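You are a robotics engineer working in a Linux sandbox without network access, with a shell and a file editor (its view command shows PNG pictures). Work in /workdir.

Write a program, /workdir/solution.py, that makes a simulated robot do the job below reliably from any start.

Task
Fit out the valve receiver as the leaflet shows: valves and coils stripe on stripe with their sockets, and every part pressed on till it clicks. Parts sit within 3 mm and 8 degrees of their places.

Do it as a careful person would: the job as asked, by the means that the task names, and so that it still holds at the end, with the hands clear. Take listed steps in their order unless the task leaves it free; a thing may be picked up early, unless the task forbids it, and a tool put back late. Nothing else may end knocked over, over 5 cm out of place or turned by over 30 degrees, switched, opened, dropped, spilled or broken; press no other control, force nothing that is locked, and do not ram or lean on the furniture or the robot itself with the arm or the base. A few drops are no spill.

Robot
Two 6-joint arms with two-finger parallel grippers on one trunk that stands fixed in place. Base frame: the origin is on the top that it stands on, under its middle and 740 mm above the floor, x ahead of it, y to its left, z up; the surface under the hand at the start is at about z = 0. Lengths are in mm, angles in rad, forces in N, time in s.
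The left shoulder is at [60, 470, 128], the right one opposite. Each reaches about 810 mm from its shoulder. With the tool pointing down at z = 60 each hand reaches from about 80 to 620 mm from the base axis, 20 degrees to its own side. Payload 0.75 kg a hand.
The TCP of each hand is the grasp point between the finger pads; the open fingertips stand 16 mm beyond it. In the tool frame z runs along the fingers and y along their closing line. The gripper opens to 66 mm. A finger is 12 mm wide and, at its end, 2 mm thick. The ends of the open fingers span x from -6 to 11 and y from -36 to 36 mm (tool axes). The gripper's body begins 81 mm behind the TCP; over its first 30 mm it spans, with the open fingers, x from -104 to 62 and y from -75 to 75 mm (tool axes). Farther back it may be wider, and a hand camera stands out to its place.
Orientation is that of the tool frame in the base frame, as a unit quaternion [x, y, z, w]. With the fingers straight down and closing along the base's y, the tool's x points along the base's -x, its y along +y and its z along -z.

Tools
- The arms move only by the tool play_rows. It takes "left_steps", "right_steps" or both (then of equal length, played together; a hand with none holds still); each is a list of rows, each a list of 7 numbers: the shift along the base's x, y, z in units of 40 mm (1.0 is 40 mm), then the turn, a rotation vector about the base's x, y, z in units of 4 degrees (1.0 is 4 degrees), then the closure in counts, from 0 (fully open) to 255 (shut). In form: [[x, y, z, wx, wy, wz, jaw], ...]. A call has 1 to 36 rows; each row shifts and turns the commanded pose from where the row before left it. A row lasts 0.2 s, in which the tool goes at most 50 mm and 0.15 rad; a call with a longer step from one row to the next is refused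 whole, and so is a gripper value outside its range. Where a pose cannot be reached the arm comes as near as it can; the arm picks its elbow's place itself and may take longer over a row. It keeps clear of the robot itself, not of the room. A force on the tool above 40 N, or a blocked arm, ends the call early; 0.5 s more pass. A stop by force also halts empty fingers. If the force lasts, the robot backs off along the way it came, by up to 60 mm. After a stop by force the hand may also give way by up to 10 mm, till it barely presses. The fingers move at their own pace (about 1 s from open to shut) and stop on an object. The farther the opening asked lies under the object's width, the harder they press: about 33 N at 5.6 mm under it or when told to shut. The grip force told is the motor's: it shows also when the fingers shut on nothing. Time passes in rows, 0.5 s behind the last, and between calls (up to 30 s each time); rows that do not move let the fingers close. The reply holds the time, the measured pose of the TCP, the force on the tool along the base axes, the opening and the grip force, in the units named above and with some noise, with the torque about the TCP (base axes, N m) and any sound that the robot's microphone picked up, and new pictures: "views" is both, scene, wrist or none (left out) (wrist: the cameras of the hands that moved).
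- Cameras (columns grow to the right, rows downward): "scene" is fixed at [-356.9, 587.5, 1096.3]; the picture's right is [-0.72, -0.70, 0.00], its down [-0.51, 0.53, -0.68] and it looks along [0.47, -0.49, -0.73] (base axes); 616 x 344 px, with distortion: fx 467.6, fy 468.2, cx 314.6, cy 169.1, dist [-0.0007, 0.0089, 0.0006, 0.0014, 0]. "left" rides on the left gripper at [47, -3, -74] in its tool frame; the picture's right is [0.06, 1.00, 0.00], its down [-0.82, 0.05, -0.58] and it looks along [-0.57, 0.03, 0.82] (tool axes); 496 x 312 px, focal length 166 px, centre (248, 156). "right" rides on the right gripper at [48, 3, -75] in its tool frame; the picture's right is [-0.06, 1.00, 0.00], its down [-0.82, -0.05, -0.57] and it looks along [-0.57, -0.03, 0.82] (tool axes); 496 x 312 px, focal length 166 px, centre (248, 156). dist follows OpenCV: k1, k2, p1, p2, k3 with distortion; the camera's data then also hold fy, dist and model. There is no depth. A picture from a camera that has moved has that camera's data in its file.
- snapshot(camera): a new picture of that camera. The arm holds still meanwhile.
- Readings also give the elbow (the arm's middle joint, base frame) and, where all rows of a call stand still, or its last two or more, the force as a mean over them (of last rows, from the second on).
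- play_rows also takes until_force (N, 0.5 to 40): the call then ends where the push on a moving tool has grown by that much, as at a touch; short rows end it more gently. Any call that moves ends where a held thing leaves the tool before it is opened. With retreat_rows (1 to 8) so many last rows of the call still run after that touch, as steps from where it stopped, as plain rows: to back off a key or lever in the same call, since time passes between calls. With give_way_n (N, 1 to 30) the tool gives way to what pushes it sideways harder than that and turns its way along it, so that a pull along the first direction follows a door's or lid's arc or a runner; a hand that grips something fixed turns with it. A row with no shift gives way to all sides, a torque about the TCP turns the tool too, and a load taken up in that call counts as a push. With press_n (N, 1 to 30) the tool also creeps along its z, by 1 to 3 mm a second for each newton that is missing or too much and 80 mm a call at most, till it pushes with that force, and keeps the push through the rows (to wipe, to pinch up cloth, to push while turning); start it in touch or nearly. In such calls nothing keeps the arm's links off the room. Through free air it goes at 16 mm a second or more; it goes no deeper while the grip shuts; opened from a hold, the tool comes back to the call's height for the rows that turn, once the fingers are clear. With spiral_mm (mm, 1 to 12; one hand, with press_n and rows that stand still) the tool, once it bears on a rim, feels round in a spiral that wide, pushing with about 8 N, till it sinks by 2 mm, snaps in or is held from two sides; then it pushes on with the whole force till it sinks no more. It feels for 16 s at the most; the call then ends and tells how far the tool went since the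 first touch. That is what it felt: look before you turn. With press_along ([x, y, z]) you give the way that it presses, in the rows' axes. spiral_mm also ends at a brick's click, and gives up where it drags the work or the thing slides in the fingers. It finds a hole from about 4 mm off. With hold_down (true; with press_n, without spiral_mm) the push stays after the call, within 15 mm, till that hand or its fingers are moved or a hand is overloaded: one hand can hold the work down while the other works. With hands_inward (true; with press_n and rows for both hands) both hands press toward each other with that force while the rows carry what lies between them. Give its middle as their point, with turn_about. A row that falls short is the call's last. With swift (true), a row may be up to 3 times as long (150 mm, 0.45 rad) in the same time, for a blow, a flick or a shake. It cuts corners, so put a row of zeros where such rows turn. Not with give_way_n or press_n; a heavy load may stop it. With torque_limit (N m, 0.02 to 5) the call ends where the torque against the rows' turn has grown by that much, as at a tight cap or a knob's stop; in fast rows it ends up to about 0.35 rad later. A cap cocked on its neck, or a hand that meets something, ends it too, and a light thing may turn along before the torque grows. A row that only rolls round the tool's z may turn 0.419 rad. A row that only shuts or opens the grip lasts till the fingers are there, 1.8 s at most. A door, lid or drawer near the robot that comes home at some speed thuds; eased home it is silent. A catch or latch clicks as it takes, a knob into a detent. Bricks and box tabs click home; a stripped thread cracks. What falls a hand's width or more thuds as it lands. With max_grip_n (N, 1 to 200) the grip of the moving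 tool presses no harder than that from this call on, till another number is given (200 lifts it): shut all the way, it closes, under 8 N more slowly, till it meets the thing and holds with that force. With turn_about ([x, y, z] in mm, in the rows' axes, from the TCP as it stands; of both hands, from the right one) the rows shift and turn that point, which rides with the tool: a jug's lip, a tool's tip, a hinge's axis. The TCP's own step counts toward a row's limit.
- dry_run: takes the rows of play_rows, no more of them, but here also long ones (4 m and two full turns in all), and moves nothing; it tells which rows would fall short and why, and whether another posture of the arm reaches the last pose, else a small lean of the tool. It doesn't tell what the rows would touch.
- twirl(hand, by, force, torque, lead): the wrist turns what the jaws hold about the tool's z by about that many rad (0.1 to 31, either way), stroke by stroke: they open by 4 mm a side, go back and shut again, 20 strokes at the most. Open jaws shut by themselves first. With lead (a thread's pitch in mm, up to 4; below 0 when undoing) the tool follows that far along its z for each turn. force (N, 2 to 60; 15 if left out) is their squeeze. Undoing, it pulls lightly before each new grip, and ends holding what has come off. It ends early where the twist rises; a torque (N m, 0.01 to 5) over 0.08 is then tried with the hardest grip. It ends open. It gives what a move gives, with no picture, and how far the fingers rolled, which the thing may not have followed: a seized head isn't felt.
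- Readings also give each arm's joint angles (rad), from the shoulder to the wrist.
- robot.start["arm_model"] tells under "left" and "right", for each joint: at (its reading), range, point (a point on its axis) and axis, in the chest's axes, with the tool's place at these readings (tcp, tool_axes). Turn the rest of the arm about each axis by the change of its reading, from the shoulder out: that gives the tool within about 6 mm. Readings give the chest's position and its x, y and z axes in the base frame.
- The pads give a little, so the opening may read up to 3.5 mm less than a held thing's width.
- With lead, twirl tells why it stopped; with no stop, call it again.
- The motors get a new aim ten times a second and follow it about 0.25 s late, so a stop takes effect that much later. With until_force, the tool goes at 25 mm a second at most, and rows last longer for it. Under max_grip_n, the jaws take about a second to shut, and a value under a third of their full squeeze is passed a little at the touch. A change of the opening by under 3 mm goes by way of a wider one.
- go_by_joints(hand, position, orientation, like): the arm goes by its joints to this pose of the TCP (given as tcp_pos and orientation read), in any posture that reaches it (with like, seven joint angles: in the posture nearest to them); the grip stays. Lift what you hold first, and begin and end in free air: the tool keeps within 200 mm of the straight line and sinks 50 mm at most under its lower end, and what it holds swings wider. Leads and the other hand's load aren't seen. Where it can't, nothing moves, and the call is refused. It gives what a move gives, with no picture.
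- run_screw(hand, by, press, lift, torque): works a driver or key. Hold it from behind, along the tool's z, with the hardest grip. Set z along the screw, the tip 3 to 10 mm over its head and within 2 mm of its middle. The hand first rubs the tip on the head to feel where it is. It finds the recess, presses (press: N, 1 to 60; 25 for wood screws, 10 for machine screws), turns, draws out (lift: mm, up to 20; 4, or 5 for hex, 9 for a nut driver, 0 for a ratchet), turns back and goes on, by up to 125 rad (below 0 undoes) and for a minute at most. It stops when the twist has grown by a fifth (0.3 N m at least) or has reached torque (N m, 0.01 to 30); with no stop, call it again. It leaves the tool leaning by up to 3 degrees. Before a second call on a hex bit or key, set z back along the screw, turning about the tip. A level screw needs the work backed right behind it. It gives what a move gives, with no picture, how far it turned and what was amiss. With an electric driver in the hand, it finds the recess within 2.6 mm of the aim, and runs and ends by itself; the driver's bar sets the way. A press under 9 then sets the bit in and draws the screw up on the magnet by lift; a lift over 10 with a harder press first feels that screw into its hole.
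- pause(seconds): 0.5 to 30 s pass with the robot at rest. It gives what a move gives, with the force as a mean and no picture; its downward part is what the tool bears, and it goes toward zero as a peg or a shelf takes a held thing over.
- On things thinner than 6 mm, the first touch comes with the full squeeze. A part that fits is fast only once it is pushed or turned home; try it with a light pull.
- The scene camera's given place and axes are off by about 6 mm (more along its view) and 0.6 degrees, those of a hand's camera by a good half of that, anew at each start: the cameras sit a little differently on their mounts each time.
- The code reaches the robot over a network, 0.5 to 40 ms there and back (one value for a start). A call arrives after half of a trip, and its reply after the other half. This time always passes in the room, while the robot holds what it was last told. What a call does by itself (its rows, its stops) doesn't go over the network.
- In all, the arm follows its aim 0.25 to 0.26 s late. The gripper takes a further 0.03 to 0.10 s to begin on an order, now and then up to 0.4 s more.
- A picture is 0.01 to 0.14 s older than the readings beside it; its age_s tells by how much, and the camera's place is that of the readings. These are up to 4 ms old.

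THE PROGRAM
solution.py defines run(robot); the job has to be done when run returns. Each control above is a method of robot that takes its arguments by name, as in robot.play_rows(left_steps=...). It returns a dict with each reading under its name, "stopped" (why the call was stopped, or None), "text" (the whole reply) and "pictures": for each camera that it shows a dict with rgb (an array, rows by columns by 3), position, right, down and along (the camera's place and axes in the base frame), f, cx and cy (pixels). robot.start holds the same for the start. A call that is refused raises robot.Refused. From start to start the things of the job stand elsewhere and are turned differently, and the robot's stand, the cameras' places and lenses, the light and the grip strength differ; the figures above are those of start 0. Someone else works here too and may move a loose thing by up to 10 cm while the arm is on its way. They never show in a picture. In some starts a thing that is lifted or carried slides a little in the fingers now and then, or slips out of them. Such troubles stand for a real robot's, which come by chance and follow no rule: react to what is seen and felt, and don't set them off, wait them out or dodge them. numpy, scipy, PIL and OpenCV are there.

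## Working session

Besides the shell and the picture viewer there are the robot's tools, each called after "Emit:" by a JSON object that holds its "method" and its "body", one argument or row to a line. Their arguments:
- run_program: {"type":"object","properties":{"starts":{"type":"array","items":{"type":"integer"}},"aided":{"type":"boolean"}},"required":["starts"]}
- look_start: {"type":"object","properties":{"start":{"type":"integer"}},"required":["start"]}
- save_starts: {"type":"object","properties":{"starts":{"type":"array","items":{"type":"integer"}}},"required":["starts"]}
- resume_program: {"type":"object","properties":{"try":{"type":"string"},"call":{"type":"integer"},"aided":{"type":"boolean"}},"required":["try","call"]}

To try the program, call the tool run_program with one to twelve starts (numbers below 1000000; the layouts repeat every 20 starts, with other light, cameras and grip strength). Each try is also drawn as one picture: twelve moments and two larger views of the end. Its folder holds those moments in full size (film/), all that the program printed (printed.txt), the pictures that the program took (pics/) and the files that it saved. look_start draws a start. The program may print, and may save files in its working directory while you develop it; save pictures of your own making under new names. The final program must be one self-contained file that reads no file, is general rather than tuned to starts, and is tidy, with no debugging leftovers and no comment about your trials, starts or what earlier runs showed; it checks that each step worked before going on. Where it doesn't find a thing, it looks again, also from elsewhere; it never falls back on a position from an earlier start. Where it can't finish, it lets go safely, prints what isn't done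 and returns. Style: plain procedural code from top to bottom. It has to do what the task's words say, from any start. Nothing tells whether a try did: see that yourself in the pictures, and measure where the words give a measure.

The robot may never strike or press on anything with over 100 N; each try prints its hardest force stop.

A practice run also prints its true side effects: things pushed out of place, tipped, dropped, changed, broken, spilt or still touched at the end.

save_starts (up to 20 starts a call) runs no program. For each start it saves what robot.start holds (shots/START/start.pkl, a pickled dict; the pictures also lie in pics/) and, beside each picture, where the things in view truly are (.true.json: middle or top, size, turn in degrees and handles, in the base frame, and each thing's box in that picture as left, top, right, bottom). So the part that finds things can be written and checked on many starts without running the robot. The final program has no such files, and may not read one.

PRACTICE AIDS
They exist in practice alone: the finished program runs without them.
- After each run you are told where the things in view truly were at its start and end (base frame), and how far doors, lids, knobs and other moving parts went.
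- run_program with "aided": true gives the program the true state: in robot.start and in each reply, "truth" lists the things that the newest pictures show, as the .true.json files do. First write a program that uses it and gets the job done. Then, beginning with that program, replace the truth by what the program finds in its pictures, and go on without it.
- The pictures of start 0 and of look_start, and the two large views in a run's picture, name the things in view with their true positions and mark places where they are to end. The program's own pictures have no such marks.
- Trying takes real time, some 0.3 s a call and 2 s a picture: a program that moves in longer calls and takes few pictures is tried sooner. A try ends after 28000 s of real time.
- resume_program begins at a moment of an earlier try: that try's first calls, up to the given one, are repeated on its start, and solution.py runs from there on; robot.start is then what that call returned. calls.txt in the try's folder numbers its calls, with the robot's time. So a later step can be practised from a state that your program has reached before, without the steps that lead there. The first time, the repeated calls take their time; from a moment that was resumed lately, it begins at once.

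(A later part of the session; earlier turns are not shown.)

View /workdir/v/a.png

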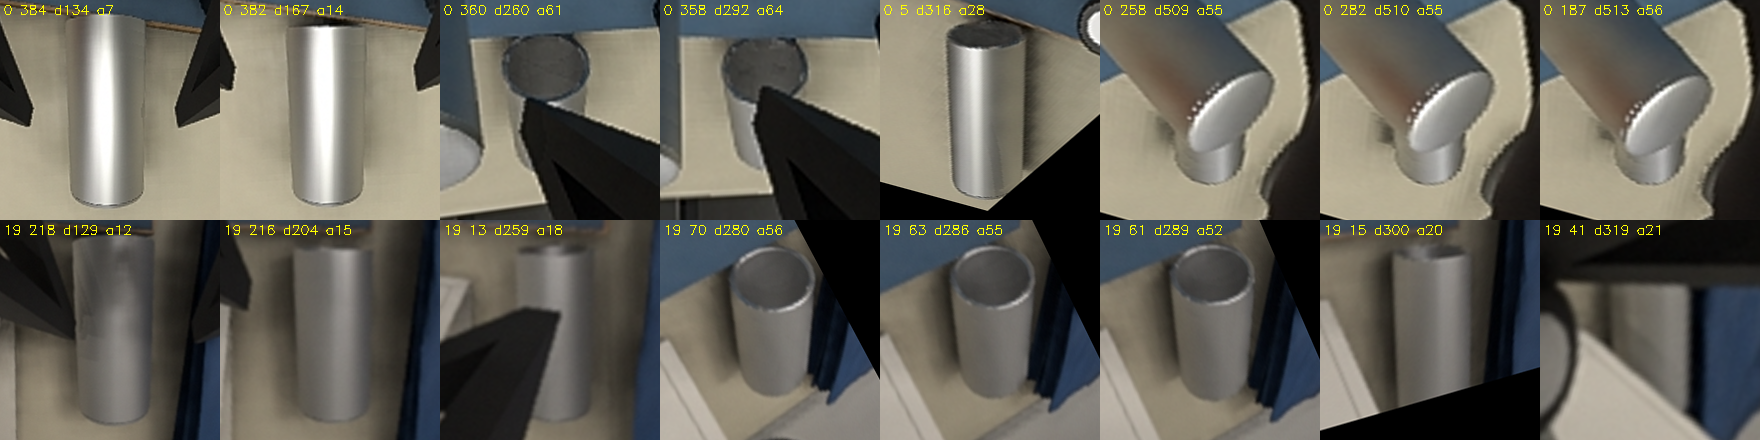

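Emit:
{"method": "run_program", "body": {
  "starts": [20,21,22,23,24,25,26,27,28,29],
  "aided": true
}}

```text
start 20: the program ran to its end; ended at 86 s after 43 calls; force stops 0; side effects: none; picture: runs/015_start20/film.png
truly, at the start (base frame, mm): small valve middle [541.0, 170.0, 21.0], turned -74.0 degrees; small valve middle [228.0, -11.0, 24.0], turned -87.0 degrees; tall valve middle [420.0, -369.0, 24.0], turned 71.0 degrees; black metal valve middle [176.0, -260.0, 42.0], turned 109.0 degrees; red coil middle [419.0, -251.0, 25.0], turned -31.0 degrees; green coil middle [514.0, -135.0, 24.0], turned 57.0 degrees; blue crystal middle [250.0, -278.0, 14.0], turned -48.0 degrees; yellow crystal middle [559.0, -398.0, 5.0], turned -17.0 degrees; screening can middle [292.0, 202.0, 56.0], turned 109.0 degrees; fluted knob middle [235.0, 78.0, 20.0], turned 1.0 degrees; screening can middle [162.0, 135.0, 20.0], turned 98.0 degrees; fluted knob middle [504.0, 44.0, 20.0], turned -80.0 degrees; receiver chassis middle [374.0, -64.0, 65.0], turned -90.0 degrees; blue work board middle [374.0, -64.0, 13.0], turned -90.0 degrees; receiver leaflet middle [668.0, -28.0, 133.0], turned -90.0 degrees; orange t-shirt middle [278.0, 398.0, 51.0], its own corners (two of the hem, then the upper outer ends) [[279.0, 484.0, 1.0], [250.0, 446.0, 2.0], [187.0, 320.0, 1.0], [207.0, 464.0, 1.0]], the middle of its top edge [241.0, 344.0, 77.0], 11% lying open
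truly, at the end (base frame, mm): small valve middle [541.0, 170.0, 21.0], turned -74.0 degrees; small valve middle [228.0, -11.0, 24.0], turned -87.0 degrees; tall valve middle [420.0, -369.0, 24.0], turned 71.0 degrees; black metal valve middle [176.0, -260.0, 42.0], turned 109.0 degrees; red coil middle [419.0, -251.0, 25.0], turned -31.0 degrees; green coil middle [514.0, -135.0, 24.0], turned 57.0 degrees; blue crystal middle [250.0, -278.0, 14.0], turned -48.0 degrees; yellow crystal middle [559.0, -398.0, 5.0], turned -17.0 degrees; screening can middle [292.0, 202.0, 56.0], turned 109.0 degrees; fluted knob middle [235.0, 78.0, 20.0], turned 1.0 degrees; screening can middle [162.0, 135.0, 20.0], turned 98.0 degrees; fluted knob middle [504.0, 44.0, 20.0], turned -80.0 degrees; orange t-shirt middle [278.0, 398.0, 51.0], its own corners (two of the hem, then the upper outer ends) [[279.0, 484.0, 1.0], [250.0, 446.0, 2.0], [187.0, 320.0, 1.0], [207.0, 464.0, 1.0]], the middle of its top edge [241.0, 344.0, 77.0], 11% lying open; green t-shirt middle [329.0, -518.0, 42.0], its own corners (two of the hem, then the upper outer ends) [[293.0, -397.0, 2.0], [195.0, -551.0, 11.0], [266.0, -576.0, 11.0], [343.0, -464.0, 1.0]], the middle of its top edge [277.0, -623.0, 8.0], 12% lying open; grey caddy middle [319.0, 688.0, 21.0], turned -90.0 degrees; folded blue t-shirt middle [582.0, 387.0, 29.0], turned -89.0 degrees
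MemAvailable:    3504132 kB ['VmHWM:\t  197284 kB\n']
real 71 cpu 3 calls 43 views 19 seated 0

start 21: the program ran to its end; ended at 53 s after 35 calls; force stops 0; side effects: none; picture: runs/015_start21/film.png
truly, at the start (base frame, mm): small valve middle [254.0, 83.0, 24.0], turned -163.0 degrees; small valve middle [282.0, 146.0, 24.0], turned -111.0 degrees; tall valve middle [419.0, -324.0, 29.0], turned 42.0 degrees; black metal valve middle [233.0, -111.0, 24.0], turned -130.0 degrees; red coil middle [474.0, -382.0, 40.0], turned -101.0 degrees; green coil middle [195.0, -249.0, 40.0], turned -41.0 degrees; blue crystal middle [504.0, -21.0, 14.0], turned -68.0 degrees; yellow crystal middle [183.0, -316.0, 5.0], turned -11.0 degrees; screening can middle [347.0, 158.0, 56.0], turned 175.0 degrees; fluted knob middle [151.0, -67.0, 11.0], turned -149.0 degrees; screening can middle [127.0, 180.0, 47.0], turned 157.0 degrees; fluted knob middle [501.0, 37.0, 20.0], turned 146.0 degrees; receiver chassis middle [374.0, -64.0, 65.0], turned -90.0 degrees; blue work board middle [374.0, -64.0, 13.0], turned -90.0 degrees; receiver leaflet middle [652.0, -91.0, 133.0], turned -89.0 degrees; orange t-shirt middle [278.0, 398.0, 51.0], its own corners (two of the hem, then the upper outer ends) [[279.0, 484.0, 1.0], [250.0, 446.0, 2.0], [187.0, 320.0, 1.0], [207.0, 464.0, 1.0]], the middle of its top edge [241.0, 344.0, 77.0], 11% lying open
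truly, at the end (base frame, mm): small valve middle [254.0, 83.0, 24.0], turned -163.0 degrees; small valve middle [282.0, 146.0, 24.0], turned -111.0 degrees; tall valve middle [419.0, -324.0, 29.0], turned 42.0 degrees; black metal valve middle [233.0, -111.0, 24.0], turned -130.0 degrees; red coil middle [474.0, -382.0, 40.0], turned -101.0 degrees; green coil middle [195.0, -249.0, 40.0], turned -41.0 degrees; blue crystal middle [504.0, -21.0, 14.0], turned -68.0 degrees; yellow crystal middle [183.0, -316.0, 5.0], turned -11.0 degrees; screening can middle [347.0, 158.0, 56.0], turned 175.0 degrees; fluted knob middle [151.0, -67.0, 11.0], turned -149.0 degrees; screening can middle [127.0, 180.0, 47.0], turned 157.0 degrees; fluted knob middle [501.0, 37.0, 20.0], turned 146.0 degrees; orange t-shirt middle [278.0, 398.0, 51.0], its own corners (two of the hem, then the upper outer ends) [[279.0, 484.0, 1.0], [250.0, 446.0, 2.0], [187.0, 320.0, 1.0], [207.0, 464.0, 1.0]], the middle of its top edge [241.0, 344.0, 77.0], 11% lying open; green t-shirt middle [329.0, -518.0, 42.0], its own corners (two of the hem, then the upper outer ends) [[293.0, -397.0, 2.0], [195.0, -551.0, 11.0], [266.0, -576.0, 11.0], [343.0, -464.0, 1.0]], the middle of its top edge [277.0, -623.0, 8.0], 12% lying open; folded blue t-shirt middle [582.0, 387.0, 29.0], turned -89.0 degrees; folded blue t-shirt middle [588.0, 394.0, 10.0], turned -91.0 degrees
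MemAvailable:    3614352 kB ['VmHWM:\t  155496 kB\n']
real 49 cpu 2 calls 35 views 16 seated 0

start 22: the program ran to its end; ended at 57 s after 35 calls; force stops 0; side effects: none; picture: runs/015_start22/film.png
truly, at the start (base frame, mm): small valve middle [305.0, 188.0, 24.0], turned 70.0 degrees; small valve middle [227.0, 119.0, 24.0], turned 104.0 degrees; tall valve middle [512.0, -55.0, 30.0], turned 97.0 degrees; black metal valve middle [176.0, -136.0, 42.0], turned -115.0 degrees; red coil middle [236.0, -180.0, 24.0], turned -88.0 degrees; green coil middle [419.0, -403.0, 16.0], turned 15.0 degrees; blue crystal middle [247.0, -80.0, 14.0], turned -47.0 degrees; yellow crystal middle [535.0, -301.0, 20.0], turned 95.0 degrees; screening can middle [472.0, 191.0, 56.0], turned -90.0 degrees; fluted knob middle [230.0, 54.0, 20.0], turned 0.0 degrees; screening can middle [406.0, 127.0, 56.0], turned 66.0 degrees; fluted knob middle [197.0, 221.0, 15.0], turned 13.0 degrees; receiver chassis middle [374.0, -64.0, 65.0], turned -90.0 degrees; blue work board middle [374.0, -64.0, 13.0], turned -90.0 degrees; orange t-shirt middle [278.0, 398.0, 51.0], its own corners (two of the hem, then the upper outer ends) [[279.0, 484.0, 1.0], [250.0, 446.0, 2.0], [187.0, 320.0, 1.0], [208.0, 464.0, 1.0]], the middle of its top edge [241.0, 344.0, 77.0], 11% lying open; receiver leaflet middle [656.0, -56.0, 133.0], turned -89.0 degrees
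truly, at the end (base frame, mm): small valve middle [305.0, 188.0, 24.0], turned 70.0 degrees; small valve middle [227.0, 119.0, 24.0], turned 104.0 degrees; tall valve middle [512.0, -55.0, 30.0], turned 97.0 degrees; black metal valve middle [176.0, -136.0, 42.0], turned -115.0 degrees; red coil middle [236.0, -180.0, 24.0], turned -88.0 degrees; green coil middle [419.0, -403.0, 16.0], turned 15.0 degrees; blue crystal middle [247.0, -80.0, 14.0], turned -47.0 degrees; yellow crystal middle [535.0, -301.0, 20.0], turned 95.0 degrees; screening can middle [472.0, 191.0, 56.0], turned -90.0 degrees; fluted knob middle [230.0, 54.0, 20.0], turned 0.0 degrees; screening can middle [406.0, 127.0, 56.0], turned 66.0 degrees; fluted knob middle [197.0, 221.0, 15.0], turned 13.0 degrees; orange t-shirt middle [278.0, 398.0, 51.0], its own corners (two of the hem, then the upper outer ends) [[279.0, 484.0, 1.0], [250.0, 446.0, 2.0], [187.0, 320.0, 1.0], [208.0, 464.0, 1.0]], the middle of its top edge [241.0, 344.0, 77.0], 11% lying open; green t-shirt middle [329.0, -518.0, 42.0], its own corners (two of the hem, then the upper outer ends) [[292.0, -397.0, 2.0], [195.0, -551.0, 11.0], [265.0, -576.0, 11.0], [342.0, -465.0, 1.0]], the middle of its top edge [277.0, -623.0, 8.0], 12% lying open; grey caddy middle [319.0, 688.0, 21.0], turned -90.0 degrees; folded blue t-shirt middle [583.0, 387.0, 29.0], turned -89.0 degrees
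MemAvailable:    3310516 kB ['VmHWM:\t  155504 kB\n']
real 48 cpu 2 calls 35 views 16 seated 0

start 23: the program ran to its end; ended at 54 s after 35 calls; force stops 0; side effects: none; picture: runs/015_start23/film.png
truly, at the start (base frame, mm): small valve middle [267.0, 129.0, 24.0], turned -81.0 degrees; small valve middle [204.0, -5.0, 21.0], turned 79.0 degrees; tall valve middle [237.0, -411.0, 22.0], turned 115.0 degrees; black metal valve middle [496.0, -404.0, 42.0], turned 119.0 degrees; red coil middle [480.0, -252.0, 52.0], turned 154.0 degrees; green coil middle [327.0, -324.0, 25.0], turned 30.0 degrees; blue crystal middle [192.0, -119.0, 5.0], turned 179.0 degrees; yellow crystal middle [531.0, -252.0, 14.0], turned -140.0 degrees; screening can middle [508.0, 53.0, 56.0], turned 168.0 degrees; fluted knob middle [85.0, 167.0, 11.0], turned 66.0 degrees; screening can middle [515.0, -119.0, 56.0], turned 148.0 degrees; fluted knob middle [552.0, 176.0, 11.0], turned -96.0 degrees; receiver chassis middle [374.0, -64.0, 65.0], turned -90.0 degrees; blue work board middle [374.0, -64.0, 13.0], turned -90.0 degrees; green t-shirt middle [329.0, -518.0, 42.0], its own corners (two of the hem, then the upper outer ends) [[292.0, -397.0, 3.0], [195.0, -551.0, 11.0], [266.0, -576.0, 11.0], [343.0, -464.0, 1.0]], the middle of its top edge [277.0, -623.0, 8.0], 12% lying open; receiver leaflet middle [666.0, -81.0, 133.0], turned -91.0 degrees
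truly, at the end (base frame, mm): small valve middle [267.0, 129.0, 24.0], turned -81.0 degrees; small valve middle [204.0, -5.0, 21.0], turned 79.0 degrees; tall valve middle [237.0, -411.0, 22.0], turned 115.0 degrees; black metal valve middle [496.0, -404.0, 42.0], turned 119.0 degrees; red coil middle [480.0, -252.0, 52.0], turned 154.0 degrees; green coil middle [327.0, -324.0, 25.0], turned 30.0 degrees; blue crystal middle [192.0, -119.0, 5.0], turned 179.0 degrees; yellow crystal middle [531.0, -252.0, 14.0], turned -140.0 degrees; screening can middle [508.0, 53.0, 56.0], turned 168.0 degrees; fluted knob middle [85.0, 167.0, 11.0], turned 66.0 degrees; screening can middle [515.0, -119.0, 56.0], turned 148.0 degrees; fluted knob middle [552.0, 176.0, 11.0], turned -96.0 degrees; orange t-shirt middle [278.0, 398.0, 51.0], its own corners (two of the hem, then the upper outer ends) [[279.0, 484.0, 1.0], [250.0, 446.0, 2.0], [187.0, 320.0, 1.0], [207.0, 464.0, 1.0]], the middle of its top edge [241.0, 344.0, 77.0], 11% lying open; green t-shirt middle [329.0, -518.0, 42.0], its own corners (two of the hem, then the upper outer ends) [[292.0, -397.0, 3.0], [195.0, -551.0, 11.0], [266.0, -576.0, 11.0], [343.0, -464.0, 1.0]], the middle of its top edge [277.0, -623.0, 8.0], 12% lying open; grey caddy middle [319.0, 688.0, 21.0], turned -90.0 degrees; folded blue t-shirt middle [582.0, 387.0, 29.0], turned -89.0 degrees
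MemAvailable:    3043900 kB ['VmHWM:\t  155344 kB\n']
real 51 cpu 2 calls 35 views 16 seated 0

start 24: the program ran to its end; ended at 54 s after 35 calls; force stops 0; side effects: none; picture: runs/015_start24/film.png
truly, at the start (base frame, mm): small valve middle [233.0, 54.0, 24.0], turned 134.0 degrees; small valve middle [211.0, 121.0, 23.0], turned -105.0 degrees; tall valve middle [284.0, -348.0, 30.0], turned -162.0 degrees; black metal valve middle [526.0, -50.0, 24.0], turned -26.0 degrees; red coil middle [512.0, -383.0, 40.0], turned 18.0 degrees; green coil middle [219.0, -268.0, 25.0], turned -58.0 degrees; blue crystal middle [228.0, -20.0, 14.0], turned 99.0 degrees; yellow crystal middle [247.0, -92.0, 14.0], turned 148.0 degrees; screening can middle [496.0, 174.0, 56.0], turned -73.0 degrees; fluted knob middle [160.0, -77.0, 11.0], turned -72.0 degrees; screening can middle [512.0, 45.0, 56.0], turned 179.0 degrees; fluted knob middle [206.0, 207.0, 16.0], turned 144.0 degrees; receiver chassis middle [374.0, -64.0, 65.0], turned -90.0 degrees; blue work board middle [374.0, -64.0, 13.0], turned -90.0 degrees; green t-shirt middle [328.0, -518.0, 42.0], its own corners (two of the hem, then the upper outer ends) [[292.0, -397.0, 2.0], [195.0, -551.0, 11.0], [265.0, -576.0, 11.0], [342.0, -465.0, 1.0]], the middle of its top edge [277.0, -623.0, 8.0], 12% lying open; receiver leaflet middle [668.0, -89.0, 133.0], turned -89.0 degrees
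truly, at the end (base frame, mm): small valve middle [233.0, 54.0, 24.0], turned 134.0 degrees; small valve middle [211.0, 121.0, 23.0], turned -105.0 degrees; tall valve middle [284.0, -348.0, 30.0], turned -162.0 degrees; black metal valve middle [526.0, -50.0, 24.0], turned -26.0 degrees; red coil middle [512.0, -383.0, 40.0], turned 18.0 degrees; green coil middle [219.0, -268.0, 25.0], turned -58.0 degrees; blue crystal middle [228.0, -20.0, 14.0], turned 99.0 degrees; yellow crystal middle [247.0, -92.0, 14.0], turned 148.0 degrees; screening can middle [496.0, 174.0, 56.0], turned -73.0 degrees; fluted knob middle [160.0, -77.0, 11.0], turned -72.0 degrees; screening can middle [512.0, 45.0, 56.0], turned 179.0 degrees; fluted knob middle [206.0, 207.0, 16.0], turned 144.0 degrees; orange t-shirt middle [278.0, 398.0, 51.0], its own corners (two of the hem, then the upper outer ends) [[279.0, 484.0, 1.0], [250.0, 446.0, 2.0], [187.0, 320.0, 1.0], [208.0, 464.0, 1.0]], the middle of its top edge [241.0, 344.0, 77.0], 11% lying open; green t-shirt middle [328.0, -518.0, 42.0], its own corners (two of the hem, then the upper outer ends) [[292.0, -397.0, 2.0], [195.0, -551.0, 11.0], [265.0, -576.0, 11.0], [342.0, -465.0, 1.0]], the middle of its top edge [277.0, -623.0, 8.0], 12% lying open; grey caddy middle [319.0, 688.0, 21.0], turned -90.0 degrees; folded blue t-shirt middle [583.0, 387.0, 29.0], turned -89.0 degrees
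MemAvailable:    3415932 kB ['VmHWM:\t  155564 kB\n']
real 46 cpu 2 calls 35 views 16 seated 0

start 25: the program ran to its end; ended at 64 s after 36 calls; force stops 0; side effects: none; picture: runs/015_start25/film.png
truly, at the start (base frame, mm): small valve middle [255.0, 199.0, 24.0], turned -117.0 degrees; small valve middle [517.0, 62.0, 24.0], turned 95.0 degrees; tall valve middle [318.0, -303.0, 29.0], turned -12.0 degrees; black metal valve middle [184.0, -230.0, 42.0], turned 125.0 degrees; red coil middle [197.0, -54.0, 40.0], turned -178.0 degrees; green coil middle [522.0, -207.0, 24.0], turned -116.0 degrees; yellow crystal middle [180.0, -150.0, 5.0], turned -90.0 degrees; screening can middle [434.0, 186.0, 56.0], turned 57.0 degrees; fluted knob middle [359.0, 280.0, 11.0], turned 86.0 degrees; screening can middle [163.0, 176.0, 47.0], turned 143.0 degrees; fluted knob middle [525.0, 171.0, 20.0], turned -112.0 degrees; receiver chassis middle [374.0, -64.0, 65.0], turned -90.0 degrees; blue work board middle [374.0, -64.0, 13.0], turned -90.0 degrees; green t-shirt middle [328.0, -518.0, 42.0], its own corners (two of the hem, then the upper outer ends) [[292.0, -397.0, 2.0], [195.0, -551.0, 11.0], [265.0, -576.0, 11.0], [342.0, -465.0, 1.0]], the middle of its top edge [277.0, -623.0, 8.0], 12% lying open; receiver leaflet middle [659.0, -64.0, 133.0], turned -90.0 degrees; orange t-shirt middle [278.0, 398.0, 51.0], its own corners (two of the hem, then the upper outer ends) [[279.0, 484.0, 1.0], [250.0, 446.0, 2.0], [187.0, 320.0, 1.0], [208.0, 464.0, 1.0]], the middle of its top edge [241.0, 344.0, 77.0], 11% lying open
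truly, at the end (base frame, mm): small valve middle [255.0, 199.0, 24.0], turned -117.0 degrees; small valve middle [517.0, 62.0, 24.0], turned 95.0 degrees; tall valve middle [318.0, -303.0, 29.0], turned -12.0 degrees; black metal valve middle [184.0, -230.0, 42.0], turned 125.0 degrees; red coil middle [197.0, -54.0, 40.0], turned -178.0 degrees; green coil middle [522.0, -207.0, 24.0], turned -116.0 degrees; blue crystal middle [555.0, -398.0, 5.0], turned -9.0 degrees; yellow crystal middle [180.0, -150.0, 5.0], turned -90.0 degrees; screening can middle [434.0, 186.0, 56.0], turned 57.0 degrees; fluted knob middle [359.0, 280.0, 11.0], turned 86.0 degrees; screening can middle [163.0, 176.0, 47.0], turned 143.0 degrees; fluted knob middle [525.0, 171.0, 20.0], turned -112.0 degrees; orange t-shirt middle [278.0, 398.0, 51.0], its own corners (two of the hem, then the upper outer ends) [[279.0, 484.0, 1.0], [250.0, 446.0, 2.0], [187.0, 320.0, 1.0], [208.0, 464.0, 1.0]], the middle of its top edge [241.0, 344.0, 77.0], 11% lying open; green t-shirt middle [328.0, -518.0, 42.0], its own corners (two of the hem, then the upper outer ends) [[292.0, -397.0, 2.0], [195.0, -551.0, 11.0], [265.0, -576.0, 11.0], [342.0, -465.0, 1.0]], the middle of its top edge [277.0, -623.0, 8.0], 12% lying open; grey caddy middle [319.0, 688.0, 21.0], turned -90.0 degrees; folded blue t-shirt middle [583.0, 387.0, 29.0], turned -89.0 degrees
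MemAvailable:    3243760 kB ['VmHWM:\t  155428 kB\n']
real 56 cpu 2 calls 36 views 16 seated 0

start 26: the program ran to its end; ended at 63 s after 35 calls; force stops 0; side effects: none; picture: runs/015_start26/film.png
truly, at the start (base frame, mm): small valve middle [207.0, 5.0, 21.0], turned -55.0 degrees; small valve middle [228.0, 154.0, 24.0], turned -92.0 degrees; tall valve middle [174.0, -310.0, 21.0], turned -62.0 degrees; black metal valve middle [477.0, -373.0, 42.0], turned 13.0 degrees; red coil middle [98.0, -216.0, 16.0], turned 171.0 degrees; green coil middle [331.0, -288.0, 25.0], turned -17.0 degrees; blue crystal middle [530.0, -295.0, 14.0], turned -66.0 degrees; yellow crystal middle [154.0, -257.0, 5.0], turned -7.0 degrees; screening can middle [430.0, 190.0, 56.0], turned -108.0 degrees; fluted knob middle [134.0, 153.0, 11.0], turned 137.0 degrees; screening can middle [522.0, 108.0, 56.0], turned -99.0 degrees; fluted knob middle [222.0, -93.0, 20.0], turned 89.0 degrees; receiver chassis middle [374.0, -64.0, 65.0], turned -90.0 degrees; blue work board middle [374.0, -64.0, 13.0], turned -90.0 degrees; green t-shirt middle [329.0, -518.0, 42.0], its own corners (two of the hem, then the upper outer ends) [[293.0, -397.0, 2.0], [195.0, -551.0, 11.0], [266.0, -576.0, 11.0], [343.0, -464.0, 1.0]], the middle of its top edge [277.0, -623.0, 8.0], 12% lying open; receiver leaflet middle [668.0, -77.0, 133.0], turned -90.0 degrees
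truly, at the end (base frame, mm): small valve middle [207.0, 5.0, 21.0], turned -55.0 degrees; small valve middle [228.0, 154.0, 24.0], turned -92.0 degrees; tall valve middle [174.0, -310.0, 21.0], turned -62.0 degrees; black metal valve middle [477.0, -373.0, 42.0], turned 13.0 degrees; red coil middle [98.0, -216.0, 16.0], turned 171.0 degrees; green coil middle [331.0, -288.0, 25.0], turned -17.0 degrees; blue crystal middle [530.0, -295.0, 14.0], turned -66.0 degrees; yellow crystal middle [154.0, -257.0, 5.0], turned -7.0 degrees; screening can middle [430.0, 190.0, 56.0], turned -108.0 degrees; fluted knob middle [134.0, 153.0, 11.0], turned 137.0 degrees; screening can middle [522.0, 108.0, 56.0], turned -99.0 degrees; fluted knob middle [222.0, -93.0, 20.0], turned 89.0 degrees; orange t-shirt middle [278.0, 398.0, 51.0], its own corners (two of the hem, then the upper outer ends) [[279.0, 484.0, 1.0], [250.0, 446.0, 2.0], [187.0, 320.0, 1.0], [207.0, 464.0, 1.0]], the middle of its top edge [241.0, 344.0, 77.0], 11% lying open; green t-shirt middle [329.0, -518.0, 42.0], its own corners (two of the hem, then the upper outer ends) [[293.0, -397.0, 2.0], [195.0, -551.0, 11.0], [266.0, -576.0, 11.0], [343.0, -464.0, 1.0]], the middle of its top edge [277.0, -623.0, 8.0], 12% lying open; grey caddy middle [319.0, 688.0, 21.0], turned -90.0 degrees; folded blue t-shirt middle [582.0, 387.0, 29.0], turned -89.0 degrees
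MemAvailable:    3229680 kB ['VmHWM:\t  155460 kB\n']
real 58 cpu 2 calls 35 views 16 seated 0

start 27: the program ran to its end; ended at 57 s after 35 calls; force stops 0; side effects: none; picture: runs/015_start27/film.png
truly, at the start (base frame, mm): small valve middle [183.0, -43.0, 41.0], turned -48.0 degrees; small valve middle [222.0, 184.0, 24.0], turned 140.0 degrees; tall valve middle [239.0, -168.0, 30.0], turned 64.0 degrees; black metal valve middle [489.0, -271.0, 25.0], turned -77.0 degrees; red coil middle [524.0, 9.0, 24.0], turned 118.0 degrees; green coil middle [184.0, -272.0, 40.0], turned -45.0 degrees; blue crystal middle [352.0, -397.0, 8.0], turned -3.0 degrees; yellow crystal middle [490.0, -335.0, 14.0], turned 131.0 degrees; screening can middle [497.0, 158.0, 56.0], turned 178.0 degrees; fluted knob middle [171.0, 77.0, 11.0], turned 130.0 degrees; screening can middle [520.0, 74.0, 56.0], turned 120.0 degrees; fluted knob middle [291.0, 175.0, 20.0], turned 26.0 degrees; orange t-shirt middle [278.0, 398.0, 51.0], its own corners (two of the hem, then the upper outer ends) [[279.0, 484.0, 1.0], [250.0, 446.0, 2.0], [187.0, 320.0, 1.0], [208.0, 464.0, 1.0]], the middle of its top edge [241.0, 344.0, 77.0], 11% lying open; green t-shirt middle [328.0, -518.0, 42.0], its own corners (two of the hem, then the upper outer ends) [[292.0, -397.0, 2.0], [195.0, -551.0, 11.0], [265.0, -576.0, 11.0], [342.0, -465.0, 1.0]], the middle of its top edge [277.0, -623.0, 8.0], 12% lying open; folded blue t-shirt middle [583.0, 387.0, 29.0], turned -89.0 degrees; folded blue t-shirt middle [588.0, 393.0, 10.0], turned -91.0 degrees
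truly, at the end (base frame, mm): small valve middle [183.0, -43.0, 41.0], turned -48.0 degrees; small valve middle [222.0, 184.0, 24.0], turned 140.0 degrees; tall valve middle [239.0, -168.0, 30.0], turned 64.0 degrees; black metal valve middle [489.0, -271.0, 25.0], turned -77.0 degrees; red coil middle [524.0, 9.0, 24.0], turned 118.0 degrees; green coil middle [184.0, -272.0, 40.0], turned -45.0 degrees; blue crystal middle [352.0, -397.0, 8.0], turned -3.0 degrees; yellow crystal middle [490.0, -335.0, 14.0], turned 131.0 degrees; screening can middle [497.0, 158.0, 56.0], turned 178.0 degrees; fluted knob middle [171.0, 77.0, 11.0], turned 130.0 degrees; screening can middle [520.0, 74.0, 56.0], turned 120.0 degrees; fluted knob middle [291.0, 175.0, 20.0], turned 26.0 degrees; orange t-shirt middle [278.0, 398.0, 51.0], its own corners (two of the hem, then the upper outer ends) [[279.0, 484.0, 1.0], [250.0, 446.0, 2.0], [187.0, 320.0, 1.0], [208.0, 464.0, 1.0]], the middle of its top edge [241.0, 344.0, 77.0], 11% lying open; green t-shirt middle [328.0, -518.0, 42.0], its own corners (two of the hem, then the upper outer ends) [[292.0, -397.0, 2.0], [195.0, -551.0, 11.0], [265.0, -576.0, 11.0], [342.0, -465.0, 1.0]], the middle of its top edge [277.0, -623.0, 8.0], 12% lying open; grey caddy middle [319.0, 688.0, 21.0], turned -90.0 degrees; folded blue t-shirt middle [583.0, 387.0, 29.0], turned -89.0 degrees
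MemAvailable:    3107880 kB ['VmHWM:\t  155412 kB\n']
real 52 cpu 2 calls 35 views 16 seated 0

start 28: the program ran to its end; ended at 57 s after 35 calls; force stops 0; side effects: none; picture: runs/015_start28/film.png
truly, at the start (base frame, mm): small valve middle [214.0, 49.0, 22.0], turned 92.0 degrees; small valve middle [240.0, -139.0, 24.0], turned -59.0 degrees; tall valve middle [506.0, -148.0, 30.0], turned -87.0 degrees; black metal valve middle [299.0, -316.0, 24.0], turned -178.0 degrees; red coil middle [195.0, -21.0, 40.0], turned 114.0 degrees; green coil middle [418.0, -357.0, 23.0], turned 165.0 degrees; blue crystal middle [535.0, -379.0, 5.0], turned 67.0 degrees; yellow crystal middle [244.0, -314.0, 14.0], turned -55.0 degrees; screening can middle [278.0, 125.0, 56.0], turned -125.0 degrees; fluted knob middle [133.0, 37.0, 11.0], turned -34.0 degrees; screening can middle [472.0, 122.0, 56.0], turned -90.0 degrees; fluted knob middle [205.0, 245.0, 11.0], turned -62.0 degrees; orange t-shirt middle [278.0, 398.0, 51.0], its own corners (two of the hem, then the upper outer ends) [[279.0, 484.0, 1.0], [250.0, 446.0, 2.0], [187.0, 320.0, 1.0], [208.0, 464.0, 1.0]], the middle of its top edge [241.0, 344.0, 77.0], 11% lying open; green t-shirt middle [328.0, -518.0, 42.0], its own corners (two of the hem, then the upper outer ends) [[292.0, -397.0, 2.0], [195.0, -551.0, 11.0], [265.0, -576.0, 11.0], [342.0, -465.0, 1.0]], the middle of its top edge [277.0, -623.0, 8.0], 12% lying open; folded blue t-shirt middle [583.0, 387.0, 29.0], turned -89.0 degrees; folded blue t-shirt middle [588.0, 393.0, 10.0], turned -91.0 degrees
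truly, at the end (base frame, mm): small valve middle [214.0, 49.0, 22.0], turned 92.0 degrees; small valve middle [240.0, -139.0, 24.0], turned -59.0 degrees; tall valve middle [506.0, -148.0, 30.0], turned -87.0 degrees; black metal valve middle [299.0, -316.0, 24.0], turned -178.0 degrees; red coil middle [195.0, -21.0, 40.0], turned 114.0 degrees; green coil middle [418.0, -357.0, 23.0], turned 165.0 degrees; blue crystal middle [535.0, -379.0, 5.0], turned 67.0 degrees; yellow crystal middle [244.0, -314.0, 14.0], turned -55.0 degrees; screening can middle [278.0, 125.0, 56.0], turned -125.0 degrees; fluted knob middle [133.0, 37.0, 11.0], turned -34.0 degrees; screening can middle [472.0, 122.0, 56.0], turned -90.0 degrees; fluted knob middle [205.0, 245.0, 11.0], turned -62.0 degrees; orange t-shirt middle [278.0, 398.0, 51.0], its own corners (two of the hem, then the upper outer ends) [[279.0, 484.0, 1.0], [250.0, 446.0, 2.0], [187.0, 320.0, 1.0], [208.0, 464.0, 1.0]], the middle of its top edge [241.0, 344.0, 77.0], 11% lying open; green t-shirt middle [328.0, -518.0, 42.0], its own corners (two of the hem, then the upper outer ends) [[292.0, -397.0, 2.0], [195.0, -551.0, 11.0], [265.0, -576.0, 11.0], [342.0, -465.0, 1.0]], the middle of its top edge [277.0, -623.0, 8.0], 12% lying open; grey caddy middle [319.0, 688.0, 21.0], turned -90.0 degrees; folded blue t-shirt middle [583.0, 387.0, 29.0], turned -89.0 degrees
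MemAvailable:    3178412 kB ['VmHWM:\t  155612 kB\n']
real 50 cpu 2 calls 35 views 16 seated 0

start 29: the program ran to its end; ended at 56 s after 35 calls; force stops 0; side effects: none; picture: runs/015_start29/film.png
truly, at the start (base frame, mm): small valve middle [221.0, 74.0, 24.0], turned 25.0 degrees; small valve middle [523.0, -78.0, 24.0], turned 40.0 degrees; tall valve middle [500.0, -347.0, 30.0], turned -119.0 degrees; black metal valve middle [187.0, -257.0, 42.0], turned -52.0 degrees; red coil middle [308.0, -331.0, 25.0], turned -174.0 degrees; green coil middle [402.0, -262.0, 25.0], turned -27.0 degrees; blue crystal middle [203.0, 30.0, 10.0], turned -14.0 degrees; yellow crystal middle [174.0, -93.0, 5.0], turned -22.0 degrees; screening can middle [612.0, 182.0, 47.0], turned 8.0 degrees; fluted knob middle [110.0, 133.0, 11.0], turned 99.0 degrees; screening can middle [508.0, 7.0, 56.0], turned -62.0 degrees; fluted knob middle [247.0, -37.0, 20.0], turned -14.0 degrees; receiver chassis middle [374.0, -64.0, 65.0], turned -90.0 degrees; blue work board middle [374.0, -64.0, 13.0], turned -90.0 degrees; receiver leaflet middle [661.0, -69.0, 133.0], turned -90.0 degrees; orange t-shirt middle [278.0, 398.0, 51.0], its own corners (two of the hem, then the upper outer ends) [[279.0, 484.0, 1.0], [250.0, 446.0, 2.0], [187.0, 320.0, 1.0], [207.0, 464.0, 1.0]], the middle of its top edge [241.0, 344.0, 77.0], 11% lying open
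truly, at the end (base frame, mm): small valve middle [221.0, 74.0, 24.0], turned 25.0 degrees; small valve middle [523.0, -78.0, 24.0], turned 40.0 degrees; tall valve middle [500.0, -347.0, 30.0], turned -119.0 degrees; black metal valve middle [187.0, -257.0, 42.0], turned -52.0 degrees; red coil middle [308.0, -331.0, 25.0], turned -174.0 degrees; green coil middle [402.0, -262.0, 25.0], turned -27.0 degrees; blue crystal middle [203.0, 30.0, 10.0], turned -14.0 degrees; yellow crystal middle [174.0, -93.0, 5.0], turned -22.0 degrees; screening can middle [612.0, 182.0, 47.0], turned 8.0 degrees; fluted knob middle [110.0, 133.0, 11.0], turned 99.0 degrees; screening can middle [508.0, 7.0, 56.0], turned -62.0 degrees; fluted knob middle [247.0, -37.0, 20.0], turned -14.0 degrees; orange t-shirt middle [278.0, 398.0, 51.0], its own corners (two of the hem, then the upper outer ends) [[279.0, 484.0, 1.0], [250.0, 446.0, 2.0], [187.0, 320.0, 1.0], [207.0, 464.0, 1.0]], the middle of its top edge [241.0, 344.0, 77.0], 11% lying open; green t-shirt middle [329.0, -518.0, 42.0], its own corners (two of the hem, then the upper outer ends) [[293.0, -397.0, 2.0], [195.0, -551.0, 11.0], [266.0, -576.0, 11.0], [343.0, -464.0, 1.0]], the middle of its top edge [277.0, -623.0, 8.0], 12% lying open; grey caddy middle [319.0, 688.0, 21.0], turned -90.0 degrees; folded blue t-shirt middle [582.0, 387.0, 29.0], turned -89.0 degrees
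MemAvailable:    3126644 kB ['VmHWM:\t  155484 kB\n']
real 52 cpu 2 calls 35 views 16 seated 0
```

```bash
cd /workdir; wc -l src/*.py dev/*.py; ls runs | tail -30
```

```text
   227 src/10_geometry.py
   137 src/20_things.py
   185 src/30_arms.py
   223 src/40_cameras.py
   111 src/45_fitting.py
   130 src/50_travel.py
    72 src/55_survey.py
   157 src/60_planning.py
   206 src/70_handling.py
   132 src/90_run.py
    71 dev/aid.py
    40 dev/aided.py
    37 dev/ba.py
    15 dev/ba2.py
    72 dev/base.py
     5 dev/build.py
    16 dev/cal.py
    12 dev/data.py
    36 dev/dbg.py
     4 dev/ed.py
   120 dev/eng.py
    31 dev/errm.py
    23 dev/exp1.py
    27 dev/exp2.py
    46 dev/exp3.py
    15 dev/exp_surv.py
    53 dev/fake.py
    20 dev/fing.py
    55 dev/fing2.py
    20 dev/fing3.py
    18 dev/fix.py
    21 dev/fric.py
    49 dev/fric2.py
    22 dev/kin0.py
    14 dev/lay.py
     9 dev/logger.py
    19 dev/mont.py
    19 dev/prof.py
    23 dev/rect0.py
    18 dev/resp.py
    26 dev/resp2.py
  1580 dev/sol.py
    11 dev/stiff.py
    12 dev/t_cal.py
    61 dev/t_dims.py
    15 dev/t_grip.py
    16 dev/t_leaf.py
    48 dev/t_plan.py
    11 dev/t_pole.py
    24 dev/t_rich.py
    14 dev/t_ring.py
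    33 dev/t_stripe.py
    15 dev/t_surv.py
     9 dev/tab.py
    11 dev/tab2.py
    20 dev/top.py
    25 dev/unw.py
     6 dev/up.py
    47 dev/vw.py
  4494 total
002_start0
003_start0
003_start1
003_start2
004_start2
005_start19
005_start2
006_start19
006_start2
007_start2
008_start2
009_start2
010_start2
011_start2
012_start2
013_start2
014_start0
014_start19
014_start2
014_start9
015_start20
015_start21
015_start22
015_start23
015_start24
015_start25
015_start26
015_start27
015_start28
015_start29
```

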